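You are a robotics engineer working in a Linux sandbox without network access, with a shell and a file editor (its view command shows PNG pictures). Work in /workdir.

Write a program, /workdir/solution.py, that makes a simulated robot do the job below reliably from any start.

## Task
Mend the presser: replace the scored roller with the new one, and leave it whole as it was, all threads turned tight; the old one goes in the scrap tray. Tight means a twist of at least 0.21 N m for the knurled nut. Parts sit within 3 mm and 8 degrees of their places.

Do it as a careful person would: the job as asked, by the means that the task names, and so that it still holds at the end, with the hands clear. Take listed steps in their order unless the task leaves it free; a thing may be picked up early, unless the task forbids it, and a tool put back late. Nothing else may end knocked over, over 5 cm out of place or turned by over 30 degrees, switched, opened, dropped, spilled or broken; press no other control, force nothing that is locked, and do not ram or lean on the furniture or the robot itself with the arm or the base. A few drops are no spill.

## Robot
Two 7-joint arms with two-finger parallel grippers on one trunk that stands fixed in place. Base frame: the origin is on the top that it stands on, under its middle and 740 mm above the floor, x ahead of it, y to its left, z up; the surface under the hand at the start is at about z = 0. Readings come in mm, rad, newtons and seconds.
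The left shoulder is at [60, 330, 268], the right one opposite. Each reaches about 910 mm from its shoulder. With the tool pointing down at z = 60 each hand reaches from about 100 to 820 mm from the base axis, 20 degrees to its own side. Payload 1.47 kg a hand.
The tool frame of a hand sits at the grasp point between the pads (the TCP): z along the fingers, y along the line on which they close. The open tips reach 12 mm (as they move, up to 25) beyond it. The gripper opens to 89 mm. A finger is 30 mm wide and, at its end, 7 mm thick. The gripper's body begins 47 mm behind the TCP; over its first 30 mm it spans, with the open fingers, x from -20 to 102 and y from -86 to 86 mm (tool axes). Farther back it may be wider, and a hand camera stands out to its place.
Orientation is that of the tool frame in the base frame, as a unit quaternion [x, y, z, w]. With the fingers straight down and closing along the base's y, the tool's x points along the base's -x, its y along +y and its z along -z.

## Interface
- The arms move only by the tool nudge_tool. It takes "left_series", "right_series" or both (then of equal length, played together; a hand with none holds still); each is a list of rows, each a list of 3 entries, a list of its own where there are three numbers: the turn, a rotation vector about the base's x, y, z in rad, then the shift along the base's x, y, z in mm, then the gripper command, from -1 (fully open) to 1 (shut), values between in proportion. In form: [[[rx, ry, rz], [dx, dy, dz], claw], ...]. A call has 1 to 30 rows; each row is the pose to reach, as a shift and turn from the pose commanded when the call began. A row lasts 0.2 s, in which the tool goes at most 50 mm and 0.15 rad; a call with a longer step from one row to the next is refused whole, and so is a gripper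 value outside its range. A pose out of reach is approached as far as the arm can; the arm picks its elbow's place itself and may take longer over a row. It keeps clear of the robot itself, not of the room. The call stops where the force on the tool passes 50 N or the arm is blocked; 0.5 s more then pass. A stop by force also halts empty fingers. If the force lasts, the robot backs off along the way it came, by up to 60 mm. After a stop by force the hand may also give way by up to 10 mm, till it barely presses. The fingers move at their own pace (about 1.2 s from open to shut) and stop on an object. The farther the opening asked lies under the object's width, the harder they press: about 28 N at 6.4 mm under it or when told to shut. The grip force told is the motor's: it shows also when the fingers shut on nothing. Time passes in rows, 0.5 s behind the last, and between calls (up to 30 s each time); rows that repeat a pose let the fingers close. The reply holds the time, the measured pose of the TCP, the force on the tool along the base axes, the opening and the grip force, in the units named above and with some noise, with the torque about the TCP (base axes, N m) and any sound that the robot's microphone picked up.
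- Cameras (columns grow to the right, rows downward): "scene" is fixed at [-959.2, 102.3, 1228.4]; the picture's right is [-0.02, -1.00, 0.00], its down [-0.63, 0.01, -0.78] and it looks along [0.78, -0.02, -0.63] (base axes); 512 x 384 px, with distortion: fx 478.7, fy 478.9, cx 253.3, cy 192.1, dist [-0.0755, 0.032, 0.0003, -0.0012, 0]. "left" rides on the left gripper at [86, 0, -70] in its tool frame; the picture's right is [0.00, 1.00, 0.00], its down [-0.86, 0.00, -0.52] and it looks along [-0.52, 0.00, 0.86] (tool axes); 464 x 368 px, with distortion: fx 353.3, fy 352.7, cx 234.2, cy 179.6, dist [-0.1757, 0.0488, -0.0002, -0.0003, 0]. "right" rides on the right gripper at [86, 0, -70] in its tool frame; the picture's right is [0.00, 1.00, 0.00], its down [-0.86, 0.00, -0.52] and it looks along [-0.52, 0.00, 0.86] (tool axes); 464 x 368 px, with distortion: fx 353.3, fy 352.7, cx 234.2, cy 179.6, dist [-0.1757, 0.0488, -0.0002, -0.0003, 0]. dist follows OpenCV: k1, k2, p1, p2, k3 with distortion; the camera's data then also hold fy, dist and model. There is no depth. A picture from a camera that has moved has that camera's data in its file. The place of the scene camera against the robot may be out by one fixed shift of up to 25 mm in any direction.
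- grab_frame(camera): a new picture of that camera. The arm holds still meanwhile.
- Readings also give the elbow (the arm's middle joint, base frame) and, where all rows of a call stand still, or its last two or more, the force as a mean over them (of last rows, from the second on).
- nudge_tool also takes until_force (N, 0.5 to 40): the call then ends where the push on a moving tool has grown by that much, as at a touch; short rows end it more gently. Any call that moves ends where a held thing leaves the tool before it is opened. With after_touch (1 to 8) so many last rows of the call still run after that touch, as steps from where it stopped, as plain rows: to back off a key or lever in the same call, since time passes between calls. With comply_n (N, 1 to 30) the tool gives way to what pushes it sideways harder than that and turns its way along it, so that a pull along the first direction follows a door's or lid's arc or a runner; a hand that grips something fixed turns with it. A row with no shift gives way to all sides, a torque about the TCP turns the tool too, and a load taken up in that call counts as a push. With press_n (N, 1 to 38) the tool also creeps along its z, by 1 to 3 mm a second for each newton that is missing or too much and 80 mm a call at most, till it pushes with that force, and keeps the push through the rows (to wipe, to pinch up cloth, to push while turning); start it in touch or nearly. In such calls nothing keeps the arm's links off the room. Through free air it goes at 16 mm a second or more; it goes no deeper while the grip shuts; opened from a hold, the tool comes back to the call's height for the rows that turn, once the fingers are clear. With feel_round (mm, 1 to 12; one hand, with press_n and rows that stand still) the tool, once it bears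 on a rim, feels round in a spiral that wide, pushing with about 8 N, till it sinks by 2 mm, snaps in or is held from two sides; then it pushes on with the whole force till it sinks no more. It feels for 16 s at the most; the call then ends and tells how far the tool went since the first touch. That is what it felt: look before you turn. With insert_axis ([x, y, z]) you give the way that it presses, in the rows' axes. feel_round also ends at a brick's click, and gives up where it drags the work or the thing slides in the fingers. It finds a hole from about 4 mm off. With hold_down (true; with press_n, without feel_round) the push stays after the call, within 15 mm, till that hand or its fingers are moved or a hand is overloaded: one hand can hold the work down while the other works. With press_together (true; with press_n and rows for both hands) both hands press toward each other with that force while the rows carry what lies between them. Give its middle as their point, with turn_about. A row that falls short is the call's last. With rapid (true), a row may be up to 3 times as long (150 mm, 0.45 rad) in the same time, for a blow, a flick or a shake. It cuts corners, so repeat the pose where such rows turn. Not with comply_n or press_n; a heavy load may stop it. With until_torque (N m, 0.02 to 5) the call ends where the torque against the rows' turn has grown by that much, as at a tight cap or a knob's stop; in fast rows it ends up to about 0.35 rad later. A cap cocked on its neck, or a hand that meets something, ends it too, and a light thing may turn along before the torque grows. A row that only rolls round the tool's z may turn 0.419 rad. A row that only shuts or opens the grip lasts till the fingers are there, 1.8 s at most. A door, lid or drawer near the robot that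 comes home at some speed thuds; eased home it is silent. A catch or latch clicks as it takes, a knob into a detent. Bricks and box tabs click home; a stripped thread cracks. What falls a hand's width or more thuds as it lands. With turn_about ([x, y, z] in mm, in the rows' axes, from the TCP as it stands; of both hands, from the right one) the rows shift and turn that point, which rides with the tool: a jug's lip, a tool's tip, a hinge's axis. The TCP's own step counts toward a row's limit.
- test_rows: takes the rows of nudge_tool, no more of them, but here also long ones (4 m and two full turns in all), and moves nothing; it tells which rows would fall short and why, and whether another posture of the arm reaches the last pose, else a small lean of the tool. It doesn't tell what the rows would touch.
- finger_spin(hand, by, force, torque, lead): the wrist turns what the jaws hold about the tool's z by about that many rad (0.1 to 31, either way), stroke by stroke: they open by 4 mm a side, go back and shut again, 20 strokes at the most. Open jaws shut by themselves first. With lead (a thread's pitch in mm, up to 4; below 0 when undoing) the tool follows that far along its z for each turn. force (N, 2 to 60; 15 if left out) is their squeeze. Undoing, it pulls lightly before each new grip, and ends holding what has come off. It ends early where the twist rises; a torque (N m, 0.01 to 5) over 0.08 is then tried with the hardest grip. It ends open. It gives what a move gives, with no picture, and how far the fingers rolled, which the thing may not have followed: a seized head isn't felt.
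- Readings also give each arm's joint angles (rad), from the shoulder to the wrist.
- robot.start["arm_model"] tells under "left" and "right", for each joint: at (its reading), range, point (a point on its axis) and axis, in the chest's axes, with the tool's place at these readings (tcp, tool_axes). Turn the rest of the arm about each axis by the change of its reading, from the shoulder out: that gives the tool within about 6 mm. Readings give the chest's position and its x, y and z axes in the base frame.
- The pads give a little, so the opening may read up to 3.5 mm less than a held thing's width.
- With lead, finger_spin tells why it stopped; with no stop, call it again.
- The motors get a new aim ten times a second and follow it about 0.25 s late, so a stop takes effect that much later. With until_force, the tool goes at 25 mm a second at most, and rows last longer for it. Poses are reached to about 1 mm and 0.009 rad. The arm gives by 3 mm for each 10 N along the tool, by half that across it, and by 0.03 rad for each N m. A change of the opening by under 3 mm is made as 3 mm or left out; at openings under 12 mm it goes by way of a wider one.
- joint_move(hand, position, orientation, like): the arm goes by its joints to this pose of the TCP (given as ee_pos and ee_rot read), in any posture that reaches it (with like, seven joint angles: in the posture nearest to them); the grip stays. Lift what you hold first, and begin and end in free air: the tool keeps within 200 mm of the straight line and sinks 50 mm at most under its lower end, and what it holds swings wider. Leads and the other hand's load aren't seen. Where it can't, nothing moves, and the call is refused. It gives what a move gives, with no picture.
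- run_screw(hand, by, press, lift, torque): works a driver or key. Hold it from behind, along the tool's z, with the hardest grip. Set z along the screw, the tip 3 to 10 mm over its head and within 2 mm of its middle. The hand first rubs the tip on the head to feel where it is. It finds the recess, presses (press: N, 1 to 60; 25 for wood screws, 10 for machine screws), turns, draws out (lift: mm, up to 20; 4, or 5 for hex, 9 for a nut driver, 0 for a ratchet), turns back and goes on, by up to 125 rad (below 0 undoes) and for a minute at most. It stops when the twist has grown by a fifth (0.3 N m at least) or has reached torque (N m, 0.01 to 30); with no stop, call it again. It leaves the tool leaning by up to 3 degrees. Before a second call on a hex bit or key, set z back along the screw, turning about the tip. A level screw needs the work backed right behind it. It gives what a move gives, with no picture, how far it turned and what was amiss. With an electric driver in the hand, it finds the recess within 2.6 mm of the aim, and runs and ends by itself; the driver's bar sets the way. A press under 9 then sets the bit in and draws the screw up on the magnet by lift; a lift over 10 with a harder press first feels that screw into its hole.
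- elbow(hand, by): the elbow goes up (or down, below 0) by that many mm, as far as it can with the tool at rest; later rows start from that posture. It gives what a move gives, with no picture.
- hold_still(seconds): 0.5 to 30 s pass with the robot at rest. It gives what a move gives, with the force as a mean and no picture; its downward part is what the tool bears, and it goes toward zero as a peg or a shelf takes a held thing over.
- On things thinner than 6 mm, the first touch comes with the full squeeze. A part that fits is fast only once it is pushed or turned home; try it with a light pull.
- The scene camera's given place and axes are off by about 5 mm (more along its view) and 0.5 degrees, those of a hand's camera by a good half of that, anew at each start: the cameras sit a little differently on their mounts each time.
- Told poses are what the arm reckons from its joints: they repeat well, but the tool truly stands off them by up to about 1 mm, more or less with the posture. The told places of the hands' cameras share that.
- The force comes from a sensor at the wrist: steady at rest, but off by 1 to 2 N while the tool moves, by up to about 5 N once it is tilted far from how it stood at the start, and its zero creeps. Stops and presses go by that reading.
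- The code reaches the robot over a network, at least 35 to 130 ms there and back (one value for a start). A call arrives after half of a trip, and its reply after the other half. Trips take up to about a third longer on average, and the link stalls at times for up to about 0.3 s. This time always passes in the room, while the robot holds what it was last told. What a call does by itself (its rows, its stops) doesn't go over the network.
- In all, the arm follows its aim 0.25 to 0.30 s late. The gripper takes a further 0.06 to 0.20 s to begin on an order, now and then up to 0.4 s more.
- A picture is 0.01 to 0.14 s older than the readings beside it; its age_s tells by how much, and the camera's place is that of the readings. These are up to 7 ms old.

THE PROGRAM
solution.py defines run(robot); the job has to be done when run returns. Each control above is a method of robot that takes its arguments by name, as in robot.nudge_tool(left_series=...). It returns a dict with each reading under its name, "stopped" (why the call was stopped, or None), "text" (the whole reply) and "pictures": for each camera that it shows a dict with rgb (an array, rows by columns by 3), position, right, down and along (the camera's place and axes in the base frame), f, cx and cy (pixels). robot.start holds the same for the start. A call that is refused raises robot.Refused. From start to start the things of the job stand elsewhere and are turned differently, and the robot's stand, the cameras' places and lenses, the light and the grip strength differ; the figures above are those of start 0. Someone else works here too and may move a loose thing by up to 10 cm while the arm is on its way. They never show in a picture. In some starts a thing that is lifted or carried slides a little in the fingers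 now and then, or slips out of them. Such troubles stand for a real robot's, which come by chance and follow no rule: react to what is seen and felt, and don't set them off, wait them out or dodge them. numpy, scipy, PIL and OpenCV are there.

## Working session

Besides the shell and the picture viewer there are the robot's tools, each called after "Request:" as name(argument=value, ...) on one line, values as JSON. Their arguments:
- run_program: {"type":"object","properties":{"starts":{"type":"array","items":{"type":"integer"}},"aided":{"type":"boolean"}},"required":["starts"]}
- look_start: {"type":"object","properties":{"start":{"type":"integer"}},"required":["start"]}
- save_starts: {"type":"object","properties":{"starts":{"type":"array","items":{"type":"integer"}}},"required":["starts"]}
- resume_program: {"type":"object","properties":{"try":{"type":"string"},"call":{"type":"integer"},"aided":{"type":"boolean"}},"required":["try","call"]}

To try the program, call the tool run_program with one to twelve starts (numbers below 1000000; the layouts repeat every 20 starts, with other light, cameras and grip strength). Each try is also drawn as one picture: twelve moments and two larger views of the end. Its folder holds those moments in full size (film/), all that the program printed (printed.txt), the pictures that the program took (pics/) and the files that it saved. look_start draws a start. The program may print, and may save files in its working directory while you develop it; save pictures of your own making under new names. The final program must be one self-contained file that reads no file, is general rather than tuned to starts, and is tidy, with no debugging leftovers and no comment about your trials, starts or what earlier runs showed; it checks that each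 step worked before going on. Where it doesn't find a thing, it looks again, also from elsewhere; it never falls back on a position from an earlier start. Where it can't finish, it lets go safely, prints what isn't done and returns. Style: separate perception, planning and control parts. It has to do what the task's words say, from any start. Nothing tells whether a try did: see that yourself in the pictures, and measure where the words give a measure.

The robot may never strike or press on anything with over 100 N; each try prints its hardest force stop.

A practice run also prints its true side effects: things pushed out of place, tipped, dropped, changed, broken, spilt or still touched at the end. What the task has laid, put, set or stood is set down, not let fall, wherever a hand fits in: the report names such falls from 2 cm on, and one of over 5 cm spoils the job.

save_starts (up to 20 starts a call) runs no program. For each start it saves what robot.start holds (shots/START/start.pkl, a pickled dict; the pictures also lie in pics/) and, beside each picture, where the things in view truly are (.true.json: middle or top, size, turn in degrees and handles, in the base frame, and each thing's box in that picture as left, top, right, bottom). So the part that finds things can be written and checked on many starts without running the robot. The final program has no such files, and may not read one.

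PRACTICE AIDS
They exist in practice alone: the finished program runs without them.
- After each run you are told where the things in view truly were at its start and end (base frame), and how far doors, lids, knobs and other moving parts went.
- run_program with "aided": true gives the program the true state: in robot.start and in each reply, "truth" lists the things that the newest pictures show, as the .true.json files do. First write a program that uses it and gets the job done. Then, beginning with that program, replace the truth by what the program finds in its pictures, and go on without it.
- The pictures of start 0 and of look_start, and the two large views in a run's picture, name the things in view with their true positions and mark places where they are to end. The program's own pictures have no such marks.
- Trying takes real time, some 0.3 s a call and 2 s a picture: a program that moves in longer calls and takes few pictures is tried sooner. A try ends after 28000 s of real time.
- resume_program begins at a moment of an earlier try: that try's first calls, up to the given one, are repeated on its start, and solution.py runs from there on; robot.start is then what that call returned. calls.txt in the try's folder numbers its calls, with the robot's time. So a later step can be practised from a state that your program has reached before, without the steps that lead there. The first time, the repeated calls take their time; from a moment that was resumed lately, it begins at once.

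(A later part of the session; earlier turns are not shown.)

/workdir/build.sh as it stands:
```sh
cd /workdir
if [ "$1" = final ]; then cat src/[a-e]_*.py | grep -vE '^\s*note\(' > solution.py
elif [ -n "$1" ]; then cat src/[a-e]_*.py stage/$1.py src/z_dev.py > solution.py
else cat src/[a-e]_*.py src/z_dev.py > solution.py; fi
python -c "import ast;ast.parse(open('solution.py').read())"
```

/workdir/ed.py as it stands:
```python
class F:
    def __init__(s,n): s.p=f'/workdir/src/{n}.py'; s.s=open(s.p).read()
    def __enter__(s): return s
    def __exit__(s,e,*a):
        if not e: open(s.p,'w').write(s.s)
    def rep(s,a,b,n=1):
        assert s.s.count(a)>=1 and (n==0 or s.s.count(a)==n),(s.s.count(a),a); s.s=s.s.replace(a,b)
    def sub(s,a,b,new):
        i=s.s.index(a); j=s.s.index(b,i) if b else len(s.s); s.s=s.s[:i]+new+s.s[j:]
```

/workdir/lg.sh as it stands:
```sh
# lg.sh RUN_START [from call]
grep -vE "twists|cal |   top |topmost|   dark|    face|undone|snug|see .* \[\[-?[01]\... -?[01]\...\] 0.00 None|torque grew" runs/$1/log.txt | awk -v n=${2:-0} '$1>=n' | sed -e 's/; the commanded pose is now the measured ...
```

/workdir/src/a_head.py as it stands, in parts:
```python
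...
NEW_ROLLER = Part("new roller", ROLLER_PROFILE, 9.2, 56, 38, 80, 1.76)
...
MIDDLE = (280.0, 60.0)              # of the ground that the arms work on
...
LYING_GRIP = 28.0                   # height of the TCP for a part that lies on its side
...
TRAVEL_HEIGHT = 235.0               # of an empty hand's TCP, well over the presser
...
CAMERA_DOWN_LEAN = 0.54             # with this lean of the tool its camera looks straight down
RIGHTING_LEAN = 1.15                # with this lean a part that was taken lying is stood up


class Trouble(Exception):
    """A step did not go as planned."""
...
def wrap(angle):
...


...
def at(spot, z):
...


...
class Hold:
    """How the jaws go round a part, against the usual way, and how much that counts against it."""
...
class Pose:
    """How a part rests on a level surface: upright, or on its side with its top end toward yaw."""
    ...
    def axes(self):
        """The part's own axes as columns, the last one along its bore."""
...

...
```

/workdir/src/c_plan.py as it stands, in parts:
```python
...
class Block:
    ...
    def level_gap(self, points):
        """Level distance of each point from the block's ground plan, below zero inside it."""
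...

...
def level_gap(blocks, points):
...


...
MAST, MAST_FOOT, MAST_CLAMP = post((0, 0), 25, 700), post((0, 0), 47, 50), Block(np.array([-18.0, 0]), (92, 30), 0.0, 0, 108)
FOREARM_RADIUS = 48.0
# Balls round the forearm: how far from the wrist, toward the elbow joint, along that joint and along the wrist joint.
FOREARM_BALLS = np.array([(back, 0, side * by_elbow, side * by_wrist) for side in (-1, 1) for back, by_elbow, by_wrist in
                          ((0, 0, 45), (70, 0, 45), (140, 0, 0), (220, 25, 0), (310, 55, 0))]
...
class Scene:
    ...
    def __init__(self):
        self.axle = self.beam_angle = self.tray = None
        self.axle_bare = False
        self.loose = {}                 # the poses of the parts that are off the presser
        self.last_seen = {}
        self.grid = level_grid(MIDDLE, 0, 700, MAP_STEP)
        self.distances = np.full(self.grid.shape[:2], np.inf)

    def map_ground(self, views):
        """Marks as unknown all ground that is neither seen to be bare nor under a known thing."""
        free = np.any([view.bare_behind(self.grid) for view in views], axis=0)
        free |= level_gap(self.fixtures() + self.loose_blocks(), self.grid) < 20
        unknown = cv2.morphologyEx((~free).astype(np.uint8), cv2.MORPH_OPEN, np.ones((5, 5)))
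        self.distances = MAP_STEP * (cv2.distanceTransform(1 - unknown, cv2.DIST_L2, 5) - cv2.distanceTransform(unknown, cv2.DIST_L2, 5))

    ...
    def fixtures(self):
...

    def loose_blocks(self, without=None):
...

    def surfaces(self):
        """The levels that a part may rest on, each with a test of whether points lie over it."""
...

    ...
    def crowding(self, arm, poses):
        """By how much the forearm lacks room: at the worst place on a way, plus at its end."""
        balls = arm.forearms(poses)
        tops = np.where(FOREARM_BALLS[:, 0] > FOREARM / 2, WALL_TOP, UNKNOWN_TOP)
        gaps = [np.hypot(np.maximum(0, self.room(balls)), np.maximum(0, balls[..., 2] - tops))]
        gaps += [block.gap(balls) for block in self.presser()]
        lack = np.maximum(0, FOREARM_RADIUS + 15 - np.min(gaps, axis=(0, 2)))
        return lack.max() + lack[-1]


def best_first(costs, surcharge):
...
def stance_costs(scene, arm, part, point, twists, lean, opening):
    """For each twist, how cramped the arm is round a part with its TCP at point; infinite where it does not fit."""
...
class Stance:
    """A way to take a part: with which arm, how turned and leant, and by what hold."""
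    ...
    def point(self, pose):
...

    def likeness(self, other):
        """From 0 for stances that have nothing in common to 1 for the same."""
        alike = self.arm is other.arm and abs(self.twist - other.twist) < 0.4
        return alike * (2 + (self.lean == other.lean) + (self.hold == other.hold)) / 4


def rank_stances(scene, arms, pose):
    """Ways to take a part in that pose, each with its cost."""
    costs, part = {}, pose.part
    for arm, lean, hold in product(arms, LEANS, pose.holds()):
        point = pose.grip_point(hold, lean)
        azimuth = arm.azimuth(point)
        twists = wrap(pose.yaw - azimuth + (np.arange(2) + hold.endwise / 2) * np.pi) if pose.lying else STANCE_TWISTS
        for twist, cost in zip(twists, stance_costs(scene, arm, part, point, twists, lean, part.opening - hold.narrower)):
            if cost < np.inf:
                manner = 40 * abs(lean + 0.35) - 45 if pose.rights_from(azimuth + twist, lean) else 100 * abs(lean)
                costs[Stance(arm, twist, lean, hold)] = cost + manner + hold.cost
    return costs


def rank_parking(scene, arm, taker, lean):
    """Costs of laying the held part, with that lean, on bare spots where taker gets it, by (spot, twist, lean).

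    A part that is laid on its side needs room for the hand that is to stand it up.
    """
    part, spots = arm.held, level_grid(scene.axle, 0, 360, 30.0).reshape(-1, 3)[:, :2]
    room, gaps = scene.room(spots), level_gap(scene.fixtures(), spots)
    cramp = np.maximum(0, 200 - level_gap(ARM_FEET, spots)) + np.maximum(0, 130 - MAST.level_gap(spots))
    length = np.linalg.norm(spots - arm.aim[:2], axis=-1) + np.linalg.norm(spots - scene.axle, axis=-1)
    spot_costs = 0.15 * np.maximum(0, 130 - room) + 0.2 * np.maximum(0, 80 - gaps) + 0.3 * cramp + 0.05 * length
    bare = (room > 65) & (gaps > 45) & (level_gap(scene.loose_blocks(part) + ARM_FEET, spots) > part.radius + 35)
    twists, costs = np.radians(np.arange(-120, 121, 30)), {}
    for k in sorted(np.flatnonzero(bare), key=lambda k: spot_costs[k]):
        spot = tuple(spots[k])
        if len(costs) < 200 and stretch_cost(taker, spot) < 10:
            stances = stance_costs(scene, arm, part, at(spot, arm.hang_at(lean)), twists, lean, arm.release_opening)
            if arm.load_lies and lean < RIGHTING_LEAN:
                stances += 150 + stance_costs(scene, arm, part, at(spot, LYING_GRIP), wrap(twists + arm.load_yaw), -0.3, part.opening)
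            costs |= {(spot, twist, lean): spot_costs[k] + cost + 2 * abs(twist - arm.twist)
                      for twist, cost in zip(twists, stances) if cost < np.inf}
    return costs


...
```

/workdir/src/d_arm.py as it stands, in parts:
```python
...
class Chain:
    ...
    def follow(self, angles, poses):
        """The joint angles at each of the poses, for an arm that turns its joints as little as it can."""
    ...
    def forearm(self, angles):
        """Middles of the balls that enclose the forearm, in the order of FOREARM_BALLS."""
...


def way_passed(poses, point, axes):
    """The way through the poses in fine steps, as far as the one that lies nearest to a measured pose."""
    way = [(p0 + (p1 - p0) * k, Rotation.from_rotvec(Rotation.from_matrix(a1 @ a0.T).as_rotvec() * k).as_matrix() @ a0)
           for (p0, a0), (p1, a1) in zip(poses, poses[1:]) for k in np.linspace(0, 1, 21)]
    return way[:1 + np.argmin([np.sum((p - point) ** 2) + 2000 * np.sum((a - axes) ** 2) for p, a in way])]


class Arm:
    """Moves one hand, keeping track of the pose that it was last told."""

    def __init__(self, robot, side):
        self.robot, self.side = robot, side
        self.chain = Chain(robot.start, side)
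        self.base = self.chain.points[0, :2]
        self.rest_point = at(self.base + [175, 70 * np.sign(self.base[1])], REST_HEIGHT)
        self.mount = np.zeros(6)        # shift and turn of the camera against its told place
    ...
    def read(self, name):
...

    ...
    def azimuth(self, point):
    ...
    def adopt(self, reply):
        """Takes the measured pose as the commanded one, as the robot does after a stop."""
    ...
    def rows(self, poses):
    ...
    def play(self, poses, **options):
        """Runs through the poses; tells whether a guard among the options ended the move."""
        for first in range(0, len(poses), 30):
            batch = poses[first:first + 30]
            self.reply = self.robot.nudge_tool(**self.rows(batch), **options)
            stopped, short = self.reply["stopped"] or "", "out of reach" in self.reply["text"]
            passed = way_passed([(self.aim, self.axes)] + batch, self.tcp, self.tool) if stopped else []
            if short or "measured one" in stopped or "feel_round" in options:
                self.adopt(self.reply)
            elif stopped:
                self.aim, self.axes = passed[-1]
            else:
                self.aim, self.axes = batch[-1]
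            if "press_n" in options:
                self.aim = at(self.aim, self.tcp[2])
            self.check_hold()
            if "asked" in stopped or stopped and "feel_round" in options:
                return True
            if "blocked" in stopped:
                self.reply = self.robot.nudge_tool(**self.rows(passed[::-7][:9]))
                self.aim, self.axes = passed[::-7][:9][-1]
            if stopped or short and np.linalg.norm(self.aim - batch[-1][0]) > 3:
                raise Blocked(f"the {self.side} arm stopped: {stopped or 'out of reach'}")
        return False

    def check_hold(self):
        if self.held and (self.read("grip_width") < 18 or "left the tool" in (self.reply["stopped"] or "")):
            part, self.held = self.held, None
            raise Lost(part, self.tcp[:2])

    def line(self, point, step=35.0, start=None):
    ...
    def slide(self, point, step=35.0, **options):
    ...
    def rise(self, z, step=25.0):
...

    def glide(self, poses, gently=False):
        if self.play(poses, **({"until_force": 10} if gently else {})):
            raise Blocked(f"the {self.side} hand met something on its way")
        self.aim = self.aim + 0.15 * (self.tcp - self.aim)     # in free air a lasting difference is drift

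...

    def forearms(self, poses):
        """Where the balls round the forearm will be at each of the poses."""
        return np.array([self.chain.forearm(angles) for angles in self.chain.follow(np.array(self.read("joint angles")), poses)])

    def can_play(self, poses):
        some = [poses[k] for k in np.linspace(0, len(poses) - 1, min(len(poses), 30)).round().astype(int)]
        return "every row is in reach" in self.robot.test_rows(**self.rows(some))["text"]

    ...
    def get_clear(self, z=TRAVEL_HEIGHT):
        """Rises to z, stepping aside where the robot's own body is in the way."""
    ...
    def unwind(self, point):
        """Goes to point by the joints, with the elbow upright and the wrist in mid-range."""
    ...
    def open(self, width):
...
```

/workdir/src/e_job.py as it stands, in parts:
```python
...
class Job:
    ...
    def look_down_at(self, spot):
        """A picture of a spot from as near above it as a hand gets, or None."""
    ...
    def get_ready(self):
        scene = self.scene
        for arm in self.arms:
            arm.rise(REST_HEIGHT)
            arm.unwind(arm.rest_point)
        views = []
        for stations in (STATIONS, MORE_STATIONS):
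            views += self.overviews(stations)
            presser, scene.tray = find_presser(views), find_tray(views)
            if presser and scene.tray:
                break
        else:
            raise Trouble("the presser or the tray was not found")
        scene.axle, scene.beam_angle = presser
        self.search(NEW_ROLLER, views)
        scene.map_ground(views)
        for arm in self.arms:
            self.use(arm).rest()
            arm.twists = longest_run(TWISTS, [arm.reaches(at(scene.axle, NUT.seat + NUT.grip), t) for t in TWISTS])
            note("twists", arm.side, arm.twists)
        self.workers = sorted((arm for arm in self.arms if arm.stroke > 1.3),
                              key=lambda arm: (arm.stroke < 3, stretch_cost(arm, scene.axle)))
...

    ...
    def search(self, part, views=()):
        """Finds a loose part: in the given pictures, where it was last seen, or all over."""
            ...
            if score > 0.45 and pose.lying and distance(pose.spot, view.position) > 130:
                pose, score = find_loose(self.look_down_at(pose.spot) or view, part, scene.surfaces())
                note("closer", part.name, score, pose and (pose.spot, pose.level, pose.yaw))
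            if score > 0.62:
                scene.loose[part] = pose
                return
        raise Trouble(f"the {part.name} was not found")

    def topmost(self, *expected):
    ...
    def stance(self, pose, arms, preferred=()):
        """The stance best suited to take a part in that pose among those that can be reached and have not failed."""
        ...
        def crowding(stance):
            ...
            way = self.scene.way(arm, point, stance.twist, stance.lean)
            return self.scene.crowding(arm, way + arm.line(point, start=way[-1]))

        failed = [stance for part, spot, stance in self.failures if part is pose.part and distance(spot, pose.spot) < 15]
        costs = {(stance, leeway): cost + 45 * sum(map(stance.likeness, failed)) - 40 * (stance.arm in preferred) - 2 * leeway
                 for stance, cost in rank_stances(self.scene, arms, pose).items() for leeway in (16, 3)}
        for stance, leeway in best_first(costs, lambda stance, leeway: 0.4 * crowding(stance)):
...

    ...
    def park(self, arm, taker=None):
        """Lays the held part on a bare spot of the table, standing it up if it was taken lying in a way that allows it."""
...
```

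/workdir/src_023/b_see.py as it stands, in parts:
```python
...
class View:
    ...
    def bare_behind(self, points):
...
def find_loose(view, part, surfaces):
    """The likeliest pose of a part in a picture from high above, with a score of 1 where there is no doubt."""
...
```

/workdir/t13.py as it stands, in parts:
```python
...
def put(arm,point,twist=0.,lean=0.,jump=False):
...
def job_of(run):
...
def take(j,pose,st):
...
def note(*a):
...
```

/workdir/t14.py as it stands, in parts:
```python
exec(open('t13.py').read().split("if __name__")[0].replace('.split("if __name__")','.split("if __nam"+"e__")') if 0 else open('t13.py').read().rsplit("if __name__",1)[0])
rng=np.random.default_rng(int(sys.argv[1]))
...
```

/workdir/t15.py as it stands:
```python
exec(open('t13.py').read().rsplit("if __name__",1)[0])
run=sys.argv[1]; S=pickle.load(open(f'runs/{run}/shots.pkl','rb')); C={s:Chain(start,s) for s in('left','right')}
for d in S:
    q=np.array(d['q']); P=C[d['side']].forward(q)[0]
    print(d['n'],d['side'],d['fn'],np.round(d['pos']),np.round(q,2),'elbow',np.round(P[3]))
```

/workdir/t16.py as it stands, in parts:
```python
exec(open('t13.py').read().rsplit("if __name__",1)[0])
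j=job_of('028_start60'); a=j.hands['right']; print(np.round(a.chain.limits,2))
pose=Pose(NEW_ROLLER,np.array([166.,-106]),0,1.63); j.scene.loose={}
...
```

```bash
cd /workdir && sh tl.sh 028_start62 | cut -c1-200 | tail -32; sh tl.sh 028_start67 | cut -c1-200 | head -90
```

```text
22 30s search NR 0.34 [[103 329] 0.00 1.36]
22 30s search NR 1.00 [[148 -147] 0.00 None]
97 106s STEP round 0
103 115s stance NR left 1.31 0.00 0.00 -8.13 0.52 [148 -147] 16
104 117s   gently 10 31
110 136s see NR [[-1.76 -5.10] 0.00 None]
123 155s LAY [414 219] -1.82 1.00 -121
124 155s way NR [147 -151 54] [414 219] [77 101 125 160 195 230 265 300 335 335 335 335 335 335 335 335 335 335 300 265 230]
124 155s   gently 9 21
131 183s STEP round 1
136 189s     now roller [564 457 26] tilt 101
136 189s search NR 0.74 [[576 464] 0.00 -2.60]
140 195s closer NR 0.98 [[574 462] 0.00 -2.59]
140 195s TROUBLE no hand gets to where the NR is needed
142 203s TROUBLE no hand gets to where the NR is needed
144 208s TROUBLE no hand gets to where the NR is needed
146 213s TROUBLE no hand gets to where the NR is needed
148 219s TROUBLE no hand gets to where the NR is needed
150 224s TROUBLE no hand gets to where the NR is needed
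22 30s search NR 0.36 [[545 126] 0.00 0.23]
22 30s search NR 0.33 [[49 -140] 0.00 -2.38]
22 30s search NR 0.34 [[88 299] 0.00 0.94]
22 30s search NR 1.00 [[52 -140] 0.00 None]
97 106s STEP round 0
120 116s stance NR right -1.05 -0.45 0.00 17 2.70 [52 -140] 16
125 129s see NR [[6.32 -4.00] 0.00 None]
138 144s park NR [188 99] 0.00 -0.45 40 13
139 144s way NR [58 -144 58] [188 99] [88 119 149 155 190 190 195 230 235 235 235 235 230]
143 155s down NR True -0.10
147 160s stance NR right 0.00 0.00 0.00 -26 0.00 [188 99] 16
152 165s     now roller [189 100 35] tilt 0
166 183s park NR [188 99] 0.00 0.00 23 0.00
167 183s way NR [189 100 54] [188 99] [77 77]
171 190s down NR True 0.20
174 194s STEP round 1
175 194s stance NR right 0.00 0.00 0.00 -26 0.00 [188 99] 16
193 217s LAY [56 -125] 1.92 1.00 201
194 217s way NR [188 100 54] [56 -125] [79 104 130 165 191 215 215 215 215 194 194 189 190 190 190 189 188 186 176 141 128 124]
198 229s STEP round 2
203 237s     now roller [98 -90 26] tilt 101
203 237s search NR 0.97 [[88 -84] 0.00 -0.55]
212 245s stance NR left 0.96 -0.30 0.00 -40 0.00 [88 -84] 3
230 273s park NR [458 -200] 1.05 1.15 65 8.94
231 273s way NR [88 -84 47] [458 -200] [78 109 140 140 105 72 74 109 126 135 135 135 120 94 83 77 71 54]
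235 284s down NR True 0.78
242 297s stance NR right 1.83 0.00 0.00 -33 41 [458 -200] 16
243 298s   gently 14 22
245 308s TROUBLE the right hand met something on its way
248 313s stance NR right 2.62 0.00 0.00 -31 47 [458 -200] 16
249 314s   gently 11 16
254 324s     now roller [447 -197 35] tilt 0
254 324s see NR [[-11 3.47] 0.00 None]
267 342s LAY [62 175] 0.35 1.00 109
268 342s way NR [446 -196 54] [62 175] [83 113 143 173 203 233 268 269 287 288 288 288 288 258 241 211 176 149 158 158 158 145 145 121 118 106]
268 342s   gently 11 26
274 368s STEP round 3
279 373s     now roller [92 156 26] tilt 101
279 373s search NR 0.95 [[86 163] 0.00 -0.99]
282 382s stance NR left 0.42 -0.45 0.00 -68 7.48 [86 163] 16
300 407s park NR [458 -200] 1.05 1.15 72 19
301 407s way NR [86 163 48] [458 -200] [78 108 138 152 170 205 223 226 226 226 226 225 198 163 132 132 129 117 103 86 74 65]
305 419s down NR True 2.32
312 432s stance NR right 2.62 0.00 0.00 -31 29 [457 -200] 16
313 433s   gently 19 28
319 450s     now roller [459 -203 35] tilt 0
332 469s LAY [217 159] 0.91 1.00 124
333 469s way NR [458 -202 54] [217 159] [83 113 143 173 203 233 268 287 288 321 335 335 335 300 265 253 234 216 191 178 148 117]
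333 469s   gently 14 22
339 499s STEP round 4
344 503s     now roller [259 138 25] tilt 101
344 503s search NR 0.91 [[255 146] 0.00 -1.24]
347 512s stance NR left -0.49 -0.45 0.00 43 3.07 [255 146] 16
362 533s   touched [255 145 57] [255 146 32]
369 541s search NR 0.93 [[255 149] 0.00 -1.26]
372 548s stance NR right -2.44 -0.30 0.00 55 0.00 [255 149] 16
373 549s   gently 14 30
391 586s   touched [256 150 55] [255 149 31]
398 596s search NR 0.89 [[254 146] 0.00 -1.27]
401 604s stance NR left -0.52 -0.17 0.00 83 1.66 [254 146] 16
416 625s   touched [253 146 55] [254 146 29]
423 633s search NR 0.92 [[254 150] 0.00 -1.30]
426 640s stance NR right -2.48 -0.45 0.00 89 0.00 [254 150] 16
427 641s   gently 14 30
445 678s   touched [255 150 50] [254 150 32]
452 688s search NR 0.88 [[253 146] 0.00 -1.33]
453 688s stance NR right 0.63 0.17 0.00 100 0.00 [253 146] 16
468 710s   touched [254 147 52] [253 146 29]
475 718s search NR 0.89 [[253 146] 0.00 -1.33]
478 726s stance NR left 2.58 0.00 0.00 102 2.87 [253 146] 16
493 746s   touched [253 146 54] [253 146 28]
495 750s TROUBLE the NR could not be picked up
502 762s search NR 0.90 [[254 149] 0.00 -1.31]
505 769s stance NR right -2.49 -0.17 15 111 0.00 [254 149] 16
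506 770s   gently 14 30
524 806s   touched [255 150 59] [254 149 29]
531 817s search NR 0.88 [[252 146] 0.00 -1.35]
532 817s stance NR right -0.95 0.00 50 103 0.00 [252 146] 16
548 842s   grasp NR 75
550 843s park NR [188 159] -2.09 0.00 211 1.35
551 843s way NR [255 135 44] [188 159] [74 105 105 98 88 67 67 67 67 67]
555 851s down NR True 0.00
563 863s     now roller [188 159 25] tilt 101
563 863s search NR 0.92 [[195 165] 0.00 -2.34]
566 870s stance NR left -1.45 -0.45 0.00 -73 6.82 [195 165] 16
584 898s park NR [458 -200] 1.05 1.15 73 20
585 898s way NR [195 165 48] [458 -200] [77 105 134 163 163 163 155 149 149 149 138 138 138 133 133 133 133 133 132 119 102 91 70 76 76 76 45]
588 909s down NR True 1.94
595 922s stance NR right 2.62 0.00 0.00 -31 39 [458 -200] 16
596 923s   gently 19 28
```

```bash
cd /workdir && cp -r src src_028 && cat > e1.py <<'E'
from ed import F
with F('a_head') as f:
    f.rep('''RIGHTING_LEAN = 1.15                # with this lean a part that was taken lying is stood up
''','''TAKING_LEAN, RIGHTING_LEAN = -0.3, 1.15     # to take a lying part, and then to stand it up
''')
with F('c_plan') as f:
    f.rep('''        self.distances = np.full(self.grid.shape[:2], np.inf)

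    def map_ground(self, views):
        """Marks as unknown all ground that is neither seen to be bare nor under a known thing."""
        free = np.any([view.bare_behind(self.grid) for view in views], axis=0)
        free |= level_gap(self.fixtures() + self.loose_blocks(), self.grid) < 20
        unknown = cv2.morphologyEx((~free).astype(np.uint8), cv2.MORPH_OPEN, np.ones((5, 5)))
''','''        self.free = np.zeros(self.grid.shape[:2], bool)
        self.distances = np.full(self.grid.shape[:2], np.inf)

    def map_ground(self, views):
        """Leaves as unknown only the ground that was never seen to be bare or to be under a known thing."""
        self.free |= np.any([view.bare_behind(self.grid) for view in views], axis=0)
        self.free |= level_gap(self.fixtures() + self.loose_blocks(), self.grid) < 20
        unknown = cv2.morphologyEx((~self.free).astype(np.uint8), cv2.MORPH_OPEN, np.ones((5, 5)))
''')
    f.rep('''        """By how much the forearm lacks room: at the worst place on a way, plus at its end."""
        balls = arm.forearms(poses)
''','''        """By how much the forearm lacks room, also from the upper arm: at the worst place on a way, plus at its end."""
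        postures = np.array(list(arm.chain.follow(np.array(arm.read("joint angles")), poses)))
        balls = np.array([arm.chain.forearm(angles) for angles in postures])
''')
    f.rep('''axis=(0, 2)))
        return lack.max() + lack[-1]
''','''axis=(0, 2)))
        lack += 300 * np.maximum(0, postures[:, 3] - ELBOW_BEND)
        return lack.max() + lack[-1]
''')
    f.rep('''FOREARM_RADIUS = 48.0
''','''FOREARM_RADIUS = 48.0
ELBOW_BEND = 2.9                        # an arm that is asked to fold further swings its elbow aside
''')
    f.sub('    def likeness(self, other):','def rank_stances','''    def likeness(self, other, spot):
        """From 0 for stances whose jaws close along different lines at that spot to 1 for the same stance."""
        turn = self.arm.azimuth(spot) + self.twist - other.arm.azimuth(spot) - other.twist
        same_side = self.arm is other.arm and np.cos(turn) > 0
        return (abs(np.sin(turn)) < 0.4) * (2 + same_side + (self.lean == other.lean) + (self.hold == other.hold)) / 5


''')
    f.rep("40 * abs(lean + 0.35) - 45","40 * abs(lean - TAKING_LEAN) - 45")
    f.rep('''                stances += 150 + stance_costs(scene, arm, part, at(spot, LYING_GRIP), wrap(twists + arm.load_yaw), -0.3, part.opening)
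''','''                stances += 150 + stance_costs(scene, arm, part, at(spot, LYING_GRIP), wrap(twists + arm.load_yaw),
                                              TAKING_LEAN, part.opening)
''')
with F('d_arm') as f:
    f.sub('def way_passed(','class Arm:','''def blend(start, end, count):
    """That many poses in even steps from one pose, which is left out, to another."""
    (p0, a0), (p1, a1) = start, end
    turn = Rotation.from_matrix(a1 @ a0.T).as_rotvec()
    return [(p0 + (p1 - p0) * k, Rotation.from_rotvec(turn * k).as_matrix() @ a0) for k in np.arange(1, count + 1) / count]


def way_passed(poses, point, axes):
    """The way through the poses in fine steps, as far as the one that lies nearest to a measured pose."""
    way = poses[:1] + [pose for start, end in zip(poses, poses[1:]) for pose in blend(start, end, 20)]
    return way[:1 + np.argmin([np.sum((p - point) ** 2) + 2000 * np.sum((a - axes) ** 2) for p, a in way])]


''')
    f.rep('''                self.reply = self.robot.nudge_tool(**self.rows(passed[::-7][:9]))
                self.aim, self.axes = passed[::-7][:9][-1]
''','''                self.back_off(passed[::-7][:9])
''')
    f.rep('''    def check_hold(self):
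''','''    def back_off(self, poses):
        """Frees a blocked arm: goes back through the poses and sets the elbow upright."""
        self.robot.nudge_tool(**self.rows(blend((self.aim, self.axes), poses[0], 3) + poses[1:]))
        self.adopt(self.robot.elbow(hand=self.side, by=200))

    def check_hold(self):
''')
    f.rep('''    def glide(self, poses, gently=False):
        if self.play(poses, **(''','''    def glide(self, poses, gently=False):
        askew = Rotation.from_matrix(poses[0][1] @ self.axes.T).magnitude()
        poses = blend((self.aim, self.axes), poses[0], 1 + int(askew / 0.14)) + poses[1:]
        if self.play(poses, **(''')
    f.sub('    def forearms(self, poses):','    def can_play','')
with F('e_job') as f:
    f.rep('''        self.search(NEW_ROLLER, views)
        scene.map_ground(views)
''','''        self.search(NEW_ROLLER, views)
''')
    f.rep('''                pose, score = find_loose(self.look_down_at(pose.spot) or view, part, scene.surfaces())
''','''                view = self.look_down_at(pose.spot) or view
                pose, score = find_loose(view, part, scene.surfaces())
''')
    f.rep('''                scene.loose[part] = pose
                return
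        raise Trouble(f"the {part.name} was not found")''','''                scene.loose[part] = pose
                scene.map_ground([*views, view])
                return
        raise Trouble(f"the {part.name} was not found")''')
    f.rep('''        costs = {(stance, leeway): cost + 45 * sum(map(stance.likeness, failed)) - 40 * (stance.arm in preferred) - 2 * leeway
                 for''','''        costs = {(stance, leeway): cost - 2 * leeway - 40 * (stance.arm in preferred)
                 + 70 * sum(stance.likeness(other, pose.spot) for other in failed)
                 for''')
    f.rep('''start=way[-1]))
            return 0.01''','''start=way[-1]))
            if arm.load_lies and lean < RIGHTING_LEAN:
                crowding += self.scene.crowding(arm, self.scene.way(arm, spot, wrap(twist + arm.load_yaw), TAKING_LEAN))
            return 0.01''')
E
python e1.py && sh build.sh && cat > t17.py <<'E'
exec(open('t13.py').read().rsplit("if __name__",1)[0])
for run,spot,yaw,side,tw,ln in (('028_start72',(265.,14),-3.05,'left',1.08,0.),('028_start60',(166.,-106),1.63,'right',.5,-.3),('028_start67',(88.,-84),-.55,'left',.96,-.3)):
    j=job_of(run); a=j.hands[side]; j.scene.loose={}; j.travel=stop
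    pose=Pose(NEW_ROLLER,np.array(spot),0,yaw); take(j,pose,Stance(a,tw,ln,Hold()))
    try: j.park(a)
    except Done: print()
j=job_of('028_start72'); a=j.hands['left']; j.scene.loose={}; pose=Pose(NEW_ROLLER,np.array((265.,14)),0,-3.05)
put(a,np.array([266,10,420.]),0,.54); put(a,np.array([266,10,420.]),0,.54)
for st,c in sorted(rank_stances(j.scene,j.arms,pose).items(),key=lambda k:k[1])[:8]:
    p=st.point(pose); w=j.scene.way(st.arm,p,st.twist,st.lean); print(st.arm.side,round(st.twist,2),st.lean,st.hold.cost,round(c),round(j.scene.crowding(st.arm,w+st.arm.line(p,start=w[-1]))))
E
python t17.py; python t14.py 1 028_start60 028_start62
```

```text
   park new roller [265.0, 10.0] 1.05 0.00 170.34 0.00
   park new roller [530.0, -70.0] 0.00 1.15 45.10 6.99
   park new roller [425.0, 255.0] -1.05 1.15 51.36 12.34
left -2.05 -0.3 0.0 -38 0
right 2.2 -0.3 0.0 -38 0
left -2.05 -0.17 0.0 -33 0
right 2.2 -0.17 0.0 -33 0
left -2.05 -0.45 0.0 -32 0
right 2.2 -0.45 0.0 -32 0
left -2.05 -0.3 15 -23 0
right 2.2 -0.3 15 -23 0
60 [267. 332.] -2.1   stance new roller left 1.00 -0.45 0.00 25.16 0.00 [267.0, 332.0] 16   park new roller [380.0, 440.0] 2.09 -0.45 190.03 0.04 0.5s 
60 [511. -25.] -0.5   stance new roller right -2.61 -0.30 50 76.51 0.00 [511.0, -25.0] 16   park new roller [320.0, -190.0] 0.00 -0.30 193.87 21.21 2.5s 
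60 [444.  29.] 0.3   stance new roller left -2.18 0.00 0.00 -11.30 0.00 [444.0, 29.0] 16   park new roller [260.0, -160.0] -2.09 0.00 193.50 5.88 0.8s 
60 [ -5. 222.] 0.2  NONE
60 [165. 242.] -1.2   stance new roller right -2.57 -0.30 0.00 -34.16 0.00 [165.0, 242.0] 16   park new roller [320.0, 440.0] 0.00 1.15 46.82 3.53 1.8s R
60 [ 234. -125.] -0.6   stance new roller left 0.62 -0.30 0.00 -79.77 0.00 [234.0, -125.0] 16   park new roller [260.0, -130.0] 1.05 1.15 16.92 1.77 1.0s R
60 [ 94. -53.] 1.5   stance new roller left -0.16 -0.17 15 39.03 0.00 [94.0, -53.0] 16   park new roller [230.0, -130.0] 0.52 -0.17 183.88 5.31 0.6s 
62 [449. 136.] 0.2   stance new roller left 2.26 -0.30 50 126.21 0.00 [449.0, 136.0] 16   park new roller [430.0, 220.0] 2.09 -0.30 181.59 18.15 4.5s 
62 [  65. -180.] 2.8   stance new roller left -1.90 0.00 15 60.95 0.00 [65.0, -180.0] 16   park new roller [160.0, -110.0] -1.57 0.00 207.31 7.00 1.3s 
62 [ 199. -205.] 0.7   stance new roller left 2.06 0.00 0.00 -3.87 0.00 [199.0, -205.0] 16   park new roller [160.0, -110.0] -1.57 0.00 213.14 7.95 1.6s 
62 [345.  73.] 2.5   stance new roller right 1.55 -0.30 0.00 -49.68 56.42 [345.0, 73.0] 16   park new roller [490.0, 250.0] -0.52 1.15 48.98 32.89 2.7s R
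62 [-55.  89.] 2.1  NONE
62 [ -7. 189.] 1.1   stance new roller right -2.16 -0.45 50 295.40 0.00 [-7.0, 189.0] 16   park new roller [430.0, 250.0] 2.09 -0.45 265.11 57.86 1.9s 
62 [  17. -224.] 2.1  NONE
```

```bash
cd /workdir && python t15.py 028_start72 | tail -32 | cut -c1-130; python t15.py 028_start67 | tail -42 | cut -c1-130
```

```text
912 left overview [266.  10. 420.] [ 2.23 -1.07 -0.6   2.24 -0.91  1.44  0.72] elbow [228. 499. 446.]
918 left close_in [267.   9. 234.] [ 2.19 -0.63 -1.01  2.3  -0.55  1.26  1.51] elbow [183. 426. 522.]
922 left close_in [266.   9. 118.] [ 2.35 -0.5  -1.34  2.48 -0.64  0.89  1.52] elbow [187. 385. 531.]
926 left close_in [267.   9.  76.] [ 2.54 -0.43 -1.57  2.52 -0.66  0.74  1.53] elbow [190. 356. 534.]
944 left overview [266.  10. 420.] [ 2.23 -1.07 -0.6   2.24 -0.91  1.44  0.72] elbow [228. 499. 446.]
950 left close_in [265.  10. 234.] [ 2.2  -0.64 -1.    2.3  -0.56  1.27  1.52] elbow [185. 428. 519.]
954 left close_in [265.  10. 118.] [ 2.34 -0.5  -1.33  2.49 -0.64  0.89  1.53] elbow [186. 387. 532.]
958 left close_in [266.  10.  76.] [ 2.52 -0.42 -1.56  2.52 -0.66  0.73  1.53] elbow [188. 356. 535.]
976 left overview [266.  10. 420.] [ 2.23 -1.07 -0.6   2.24 -0.91  1.44  0.72] elbow [229. 499. 446.]
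982 left close_in [267.   9. 234.] [ 2.2  -0.63 -1.01  2.3  -0.55  1.26  1.52] elbow [184. 425. 521.]
986 left close_in [268.  10. 118.] [ 2.34 -0.48 -1.33  2.48 -0.62  0.88  1.52] elbow [183. 384. 533.]
990 left close_in [267.  10.  76.] [ 2.53 -0.41 -1.57  2.52 -0.64  0.73  1.52] elbow [186. 354. 536.]
1010 left overview [266.  10. 421.] [ 2.22 -1.06 -0.6   2.24 -0.9   1.44  0.72] elbow [225. 500. 448.]
1016 left close_in [267.  10. 234.] [ 2.19 -0.63 -1.01  2.3  -0.55  1.26  1.53] elbow [183. 425. 522.]
1020 left close_in [267.  10. 118.] [ 2.34 -0.48 -1.33  2.48 -0.62  0.88  1.52] elbow [182. 383. 534.]
1024 left close_in [267.  10.  76.] [ 2.53 -0.41 -1.57  2.52 -0.64  0.73  1.53] elbow [185. 353. 537.]
1042 left overview [266.  10. 420.] [ 2.23 -1.07 -0.6   2.24 -0.9   1.44  0.72] elbow [228. 499. 447.]
1048 left close_in [267.  10. 234.] [ 2.2  -0.63 -1.01  2.3  -0.56  1.27  1.51] elbow [184. 426. 521.]
1052 left close_in [266.  10. 118.] [ 2.34 -0.49 -1.33  2.49 -0.63  0.89  1.52] elbow [184. 385. 533.]
1056 left close_in [267.  10.  76.] [ 2.53 -0.42 -1.56  2.52 -0.65  0.74  1.52] elbow [187. 355. 536.]
1074 left overview [266.  10. 420.] [ 2.23 -1.07 -0.6   2.24 -0.91  1.44  0.73] elbow [228. 500. 446.]
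1080 left close_in [267.  10. 234.] [ 2.19 -0.63 -1.01  2.3  -0.55  1.27  1.52] elbow [184. 426. 521.]
1084 left close_in [267.  10. 118.] [ 2.34 -0.48 -1.33  2.48 -0.62  0.88  1.52] elbow [183. 384. 533.]
1088 left close_in [267.  10.  76.] [ 2.53 -0.41 -1.57  2.52 -0.64  0.73  1.52] elbow [185. 354. 537.]
1106 left overview [266.  10. 420.] [ 2.22 -1.07 -0.6   2.24 -0.9   1.44  0.72] elbow [227. 500. 447.]
1112 left close_in [267.  10. 234.] [ 2.19 -0.63 -1.    2.3  -0.55  1.26  1.52] elbow [184. 427. 521.]
1116 left close_in [266.  10. 118.] [ 2.33 -0.48 -1.32  2.49 -0.61  0.88  1.52] elbow [181. 384. 534.]
1120 left close_in [267.  10.  76.] [ 2.52 -0.4  -1.56  2.52 -0.63  0.72  1.52] elbow [183. 354. 538.]
1138 left overview [266.  10. 420.] [ 2.22 -1.07 -0.61  2.24 -0.9   1.44  0.72] elbow [227. 500. 446.]
1144 left close_in [266.  10. 234.] [ 2.19 -0.63 -1.    2.3  -0.55  1.27  1.52] elbow [184. 427. 521.]
1148 left close_in [266.  10. 118.] [ 2.34 -0.48 -1.32  2.49 -0.62  0.89  1.52] elbow [184. 385. 533.]
1152 left close_in [266.  10.  76.] [ 2.52 -0.41 -1.56  2.52 -0.64  0.73  1.52] elbow [186. 355. 537.]
385 right close_in [255. 150. 118.] [0.61 0.22 0.53 2.22 0.21 0.52 2.2 ] elbow [ 133. -246.  544.]
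389 right close_in [255. 151.  76.] [0.64 0.32 0.5  2.25 0.16 0.41 2.21] elbow [ 154. -229.  532.]
398 right overview [256. 150. 420.] [ 0.72 -0.28  0.4   1.97  0.15  0.89 -0.11] elbow [  20. -338.  563.]
406 left close_in [254. 146. 221.] [ 1.17 -0.6  -0.3   2.55 -0.23  1.34 -0.27] elbow [ 26. 450. 538.]
410 left close_in [254. 146. 118.] [ 1.14 -0.43 -0.34  2.75 -0.25  0.98 -0.27] elbow [ 44. 408. 555.]
414 left close_in [254. 147.  77.] [ 1.14 -0.3  -0.36  2.8  -0.25  0.8  -0.28] elbow [ 60. 375. 562.]
423 left overview [254. 146. 420.] [ 0.94 -1.13 -0.08  2.47 -0.14  1.27  0.13] elbow [-79. 528. 441.]
435 right close_in [254. 151. 128.] [0.48 0.17 0.66 2.3  0.51 0.41 1.96] elbow [ 126. -259.  549.]
439 right close_in [255. 150. 118.] [0.49 0.2  0.65 2.31 0.51 0.38 1.95] elbow [ 133. -255.  547.]
443 right close_in [255. 150.  76.] [0.52 0.32 0.64 2.33 0.49 0.26 1.92] elbow [ 159. -238.  533.]
452 right overview [255. 151. 420.] [ 0.63 -0.29  0.48  1.96  0.2   0.9  -0.14] elbow [  14. -334.  562.]
458 right close_in [253. 147. 234.] [ 0.7   0.05  0.46  2.01  0.09  0.95 -0.71] elbow [  92. -272.  558.]
462 right close_in [254. 147. 118.] [ 0.72  0.23  0.45  2.17 -0.01  0.63 -0.66] elbow [ 130. -239.  543.]
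466 right close_in [254. 147.  76.] [ 0.74  0.32  0.42  2.19 -0.07  0.52 -0.63] elbow [ 147. -221.  531.]
475 right overview [254. 147. 419.] [ 0.6  -0.31  0.5   1.98  0.23  0.9  -0.17] elbow [   8. -335.  561.]
483 left close_in [253. 147. 234.] [ 0.17 -0.85  0.48  2.63  0.36  1.31  2.22] elbow [-130.  338.  497.]
487 left close_in [253. 147. 119.] [ 0.18 -0.68  0.64  2.88  0.49  0.9   2.21] elbow [-94. 327. 522.]
491 left close_in [253. 146.  77.] [ 0.17 -0.52  0.72  2.92  0.53  0.69  2.21] elbow [-55. 314. 542.]
502 left overview [253. 146. 420.] [ 0.99 -1.14 -0.1   2.47 -0.18  1.27  0.17] elbow [-69. 537. 439.]
514 right close_in [254. 150. 221.] [0.34 0.11 0.83 2.01 0.04 0.93 2.44] elbow [ 111. -271.  555.]
518 right close_in [255. 150. 118.] [ 0.43  0.3   0.75  2.14 -0.14  0.66  2.54] elbow [ 157. -246.  536.]
522 right close_in [254. 150.  76.] [ 0.49  0.39  0.67  2.16 -0.23  0.56  2.59] elbow [ 176. -231.  523.]
531 right overview [254. 150. 420.] [ 0.53 -0.32  0.56  1.98  0.26  0.9  -0.19] elbow [   3. -331.  560.]
537 right close_in [255. 135. 233.] [ 0.41  0.16  0.81  1.88 -0.13  1.15  1.03] elbow [ 121. -262.  551.]
541 right close_in [256. 135. 118.] [ 0.45  0.35  0.77  2.05 -0.32  0.87  1.16] elbow [ 165. -238.  531.]
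545 right close_in [256. 135.  76.] [ 0.5   0.43  0.71  2.07 -0.4   0.78  1.22] elbow [ 183. -225.  518.]
563 right overview [188. 160. 420.] [ 0.87 -0.33  0.37  2.01  0.18  0.89 -0.13] elbow [  14. -355.  561.]
571 left close_in [195. 165. 129.] [ 1.59 -0.66 -0.32  2.89 -0.6   1.24 -0.68] elbow [ 79. 470. 530.]
575 left close_in [195. 165. 118.] [ 1.58 -0.63 -0.33  2.9  -0.61  1.19 -0.66] elbow [ 78. 462. 534.]
579 left close_in [195. 165.  76.] [ 1.56 -0.47 -0.36  2.95 -0.67  1.   -0.6 ] elbow [ 77. 419. 551.]
602 right close_in [ 458. -200.  234.] [ 1.62 -0.49 -1.14  2.19 -0.47  1.2  -2.25] elbow [ 113. -446.  537.]
606 right close_in [ 460. -201.  130.] [ 1.85 -0.38 -1.5   2.35 -0.49  0.87 -2.26] elbow [ 139. -415.  542.]
610 right close_in [ 460. -200.   88.] [ 2.07 -0.38 -1.75  2.39 -0.56  0.76 -2.22] elbow [ 162. -410.  536.]
626 right close_in [ 460. -200.  234.] [ 1.45 -0.34 -1.04  2.19 -0.32  1.16 -1.57] elbow [  96. -408.  553.]
630 right close_in [ 459. -201.  131.] [ 1.61 -0.09 -1.29  2.37 -0.12  0.8  -1.74] elbow [ 111. -340.  561.]
634 right close_in [ 459. -201.   88.] [ 1.53  0.2  -1.21  2.4   0.29  0.7  -2.05] elbow [ 112. -255.  551.]
649 right close_in [ 460. -201.  234.] [ 0.58 -0.28 -0.06  2.4  -0.61  0.95  1.6 ] elbow [  35. -350.  564.]
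653 right close_in [ 459. -201.  130.] [ 0.53 -0.09 -0.05  2.52 -0.79  0.68  1.83] elbow [  84. -319.  564.]
657 right close_in [ 460. -200.   88.] [ 0.51  0.02 -0.05  2.52 -0.92  0.59  1.96] elbow [ 113. -303.  560.]
676 right close_in [ 398. -170.  234.] [ 0.8  -0.35 -0.32  2.35 -0.12  1.12  0.89] elbow [  35. -379.  560.]
680 right close_in [ 398. -171.  130.] [ 0.78 -0.18 -0.35  2.53 -0.08  0.78  0.84] elbow [  69. -346.  565.]
684 right close_in [ 398. -171.   88.] [ 0.78 -0.08 -0.35  2.58 -0.04  0.64  0.81] elbow [  92. -323.  564.]
```

```bash
cd /workdir && cat > e1.py <<'E'
from ed import F
with F('d_arm') as f:
    f.sub('    def get_clear(self','    def unwind(self','''    def get_clear(self, z=TRAVEL_HEIGHT):
        """Rises to z, stepping aside where the robot's own body is in the way, and brings a strayed elbow upright."""
        for _ in range(4):
            try:
                self.rise(z)
                break
            except Blocked:
                aside = np.subtract(MIDDLE, self.aim[:2])
                self.slide(self.aim + at(25 * aside / np.linalg.norm(aside), 0), 5, until_force=8)
        else:
            self.unwind(self.rest_point)
        shoulder = self.read("joint angles")
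        if abs(np.sin(shoulder[1]) * np.sin(shoulder[2])) > 0.35:
            self.reply = self.robot.elbow(hand=self.side, by=200)
            note("  elbow", self.side, shoulder, self.read("joint angles"), self.tcp - self.aim)

''')
E
python e1.py && sh build.sh
```

```text
(no output)
```

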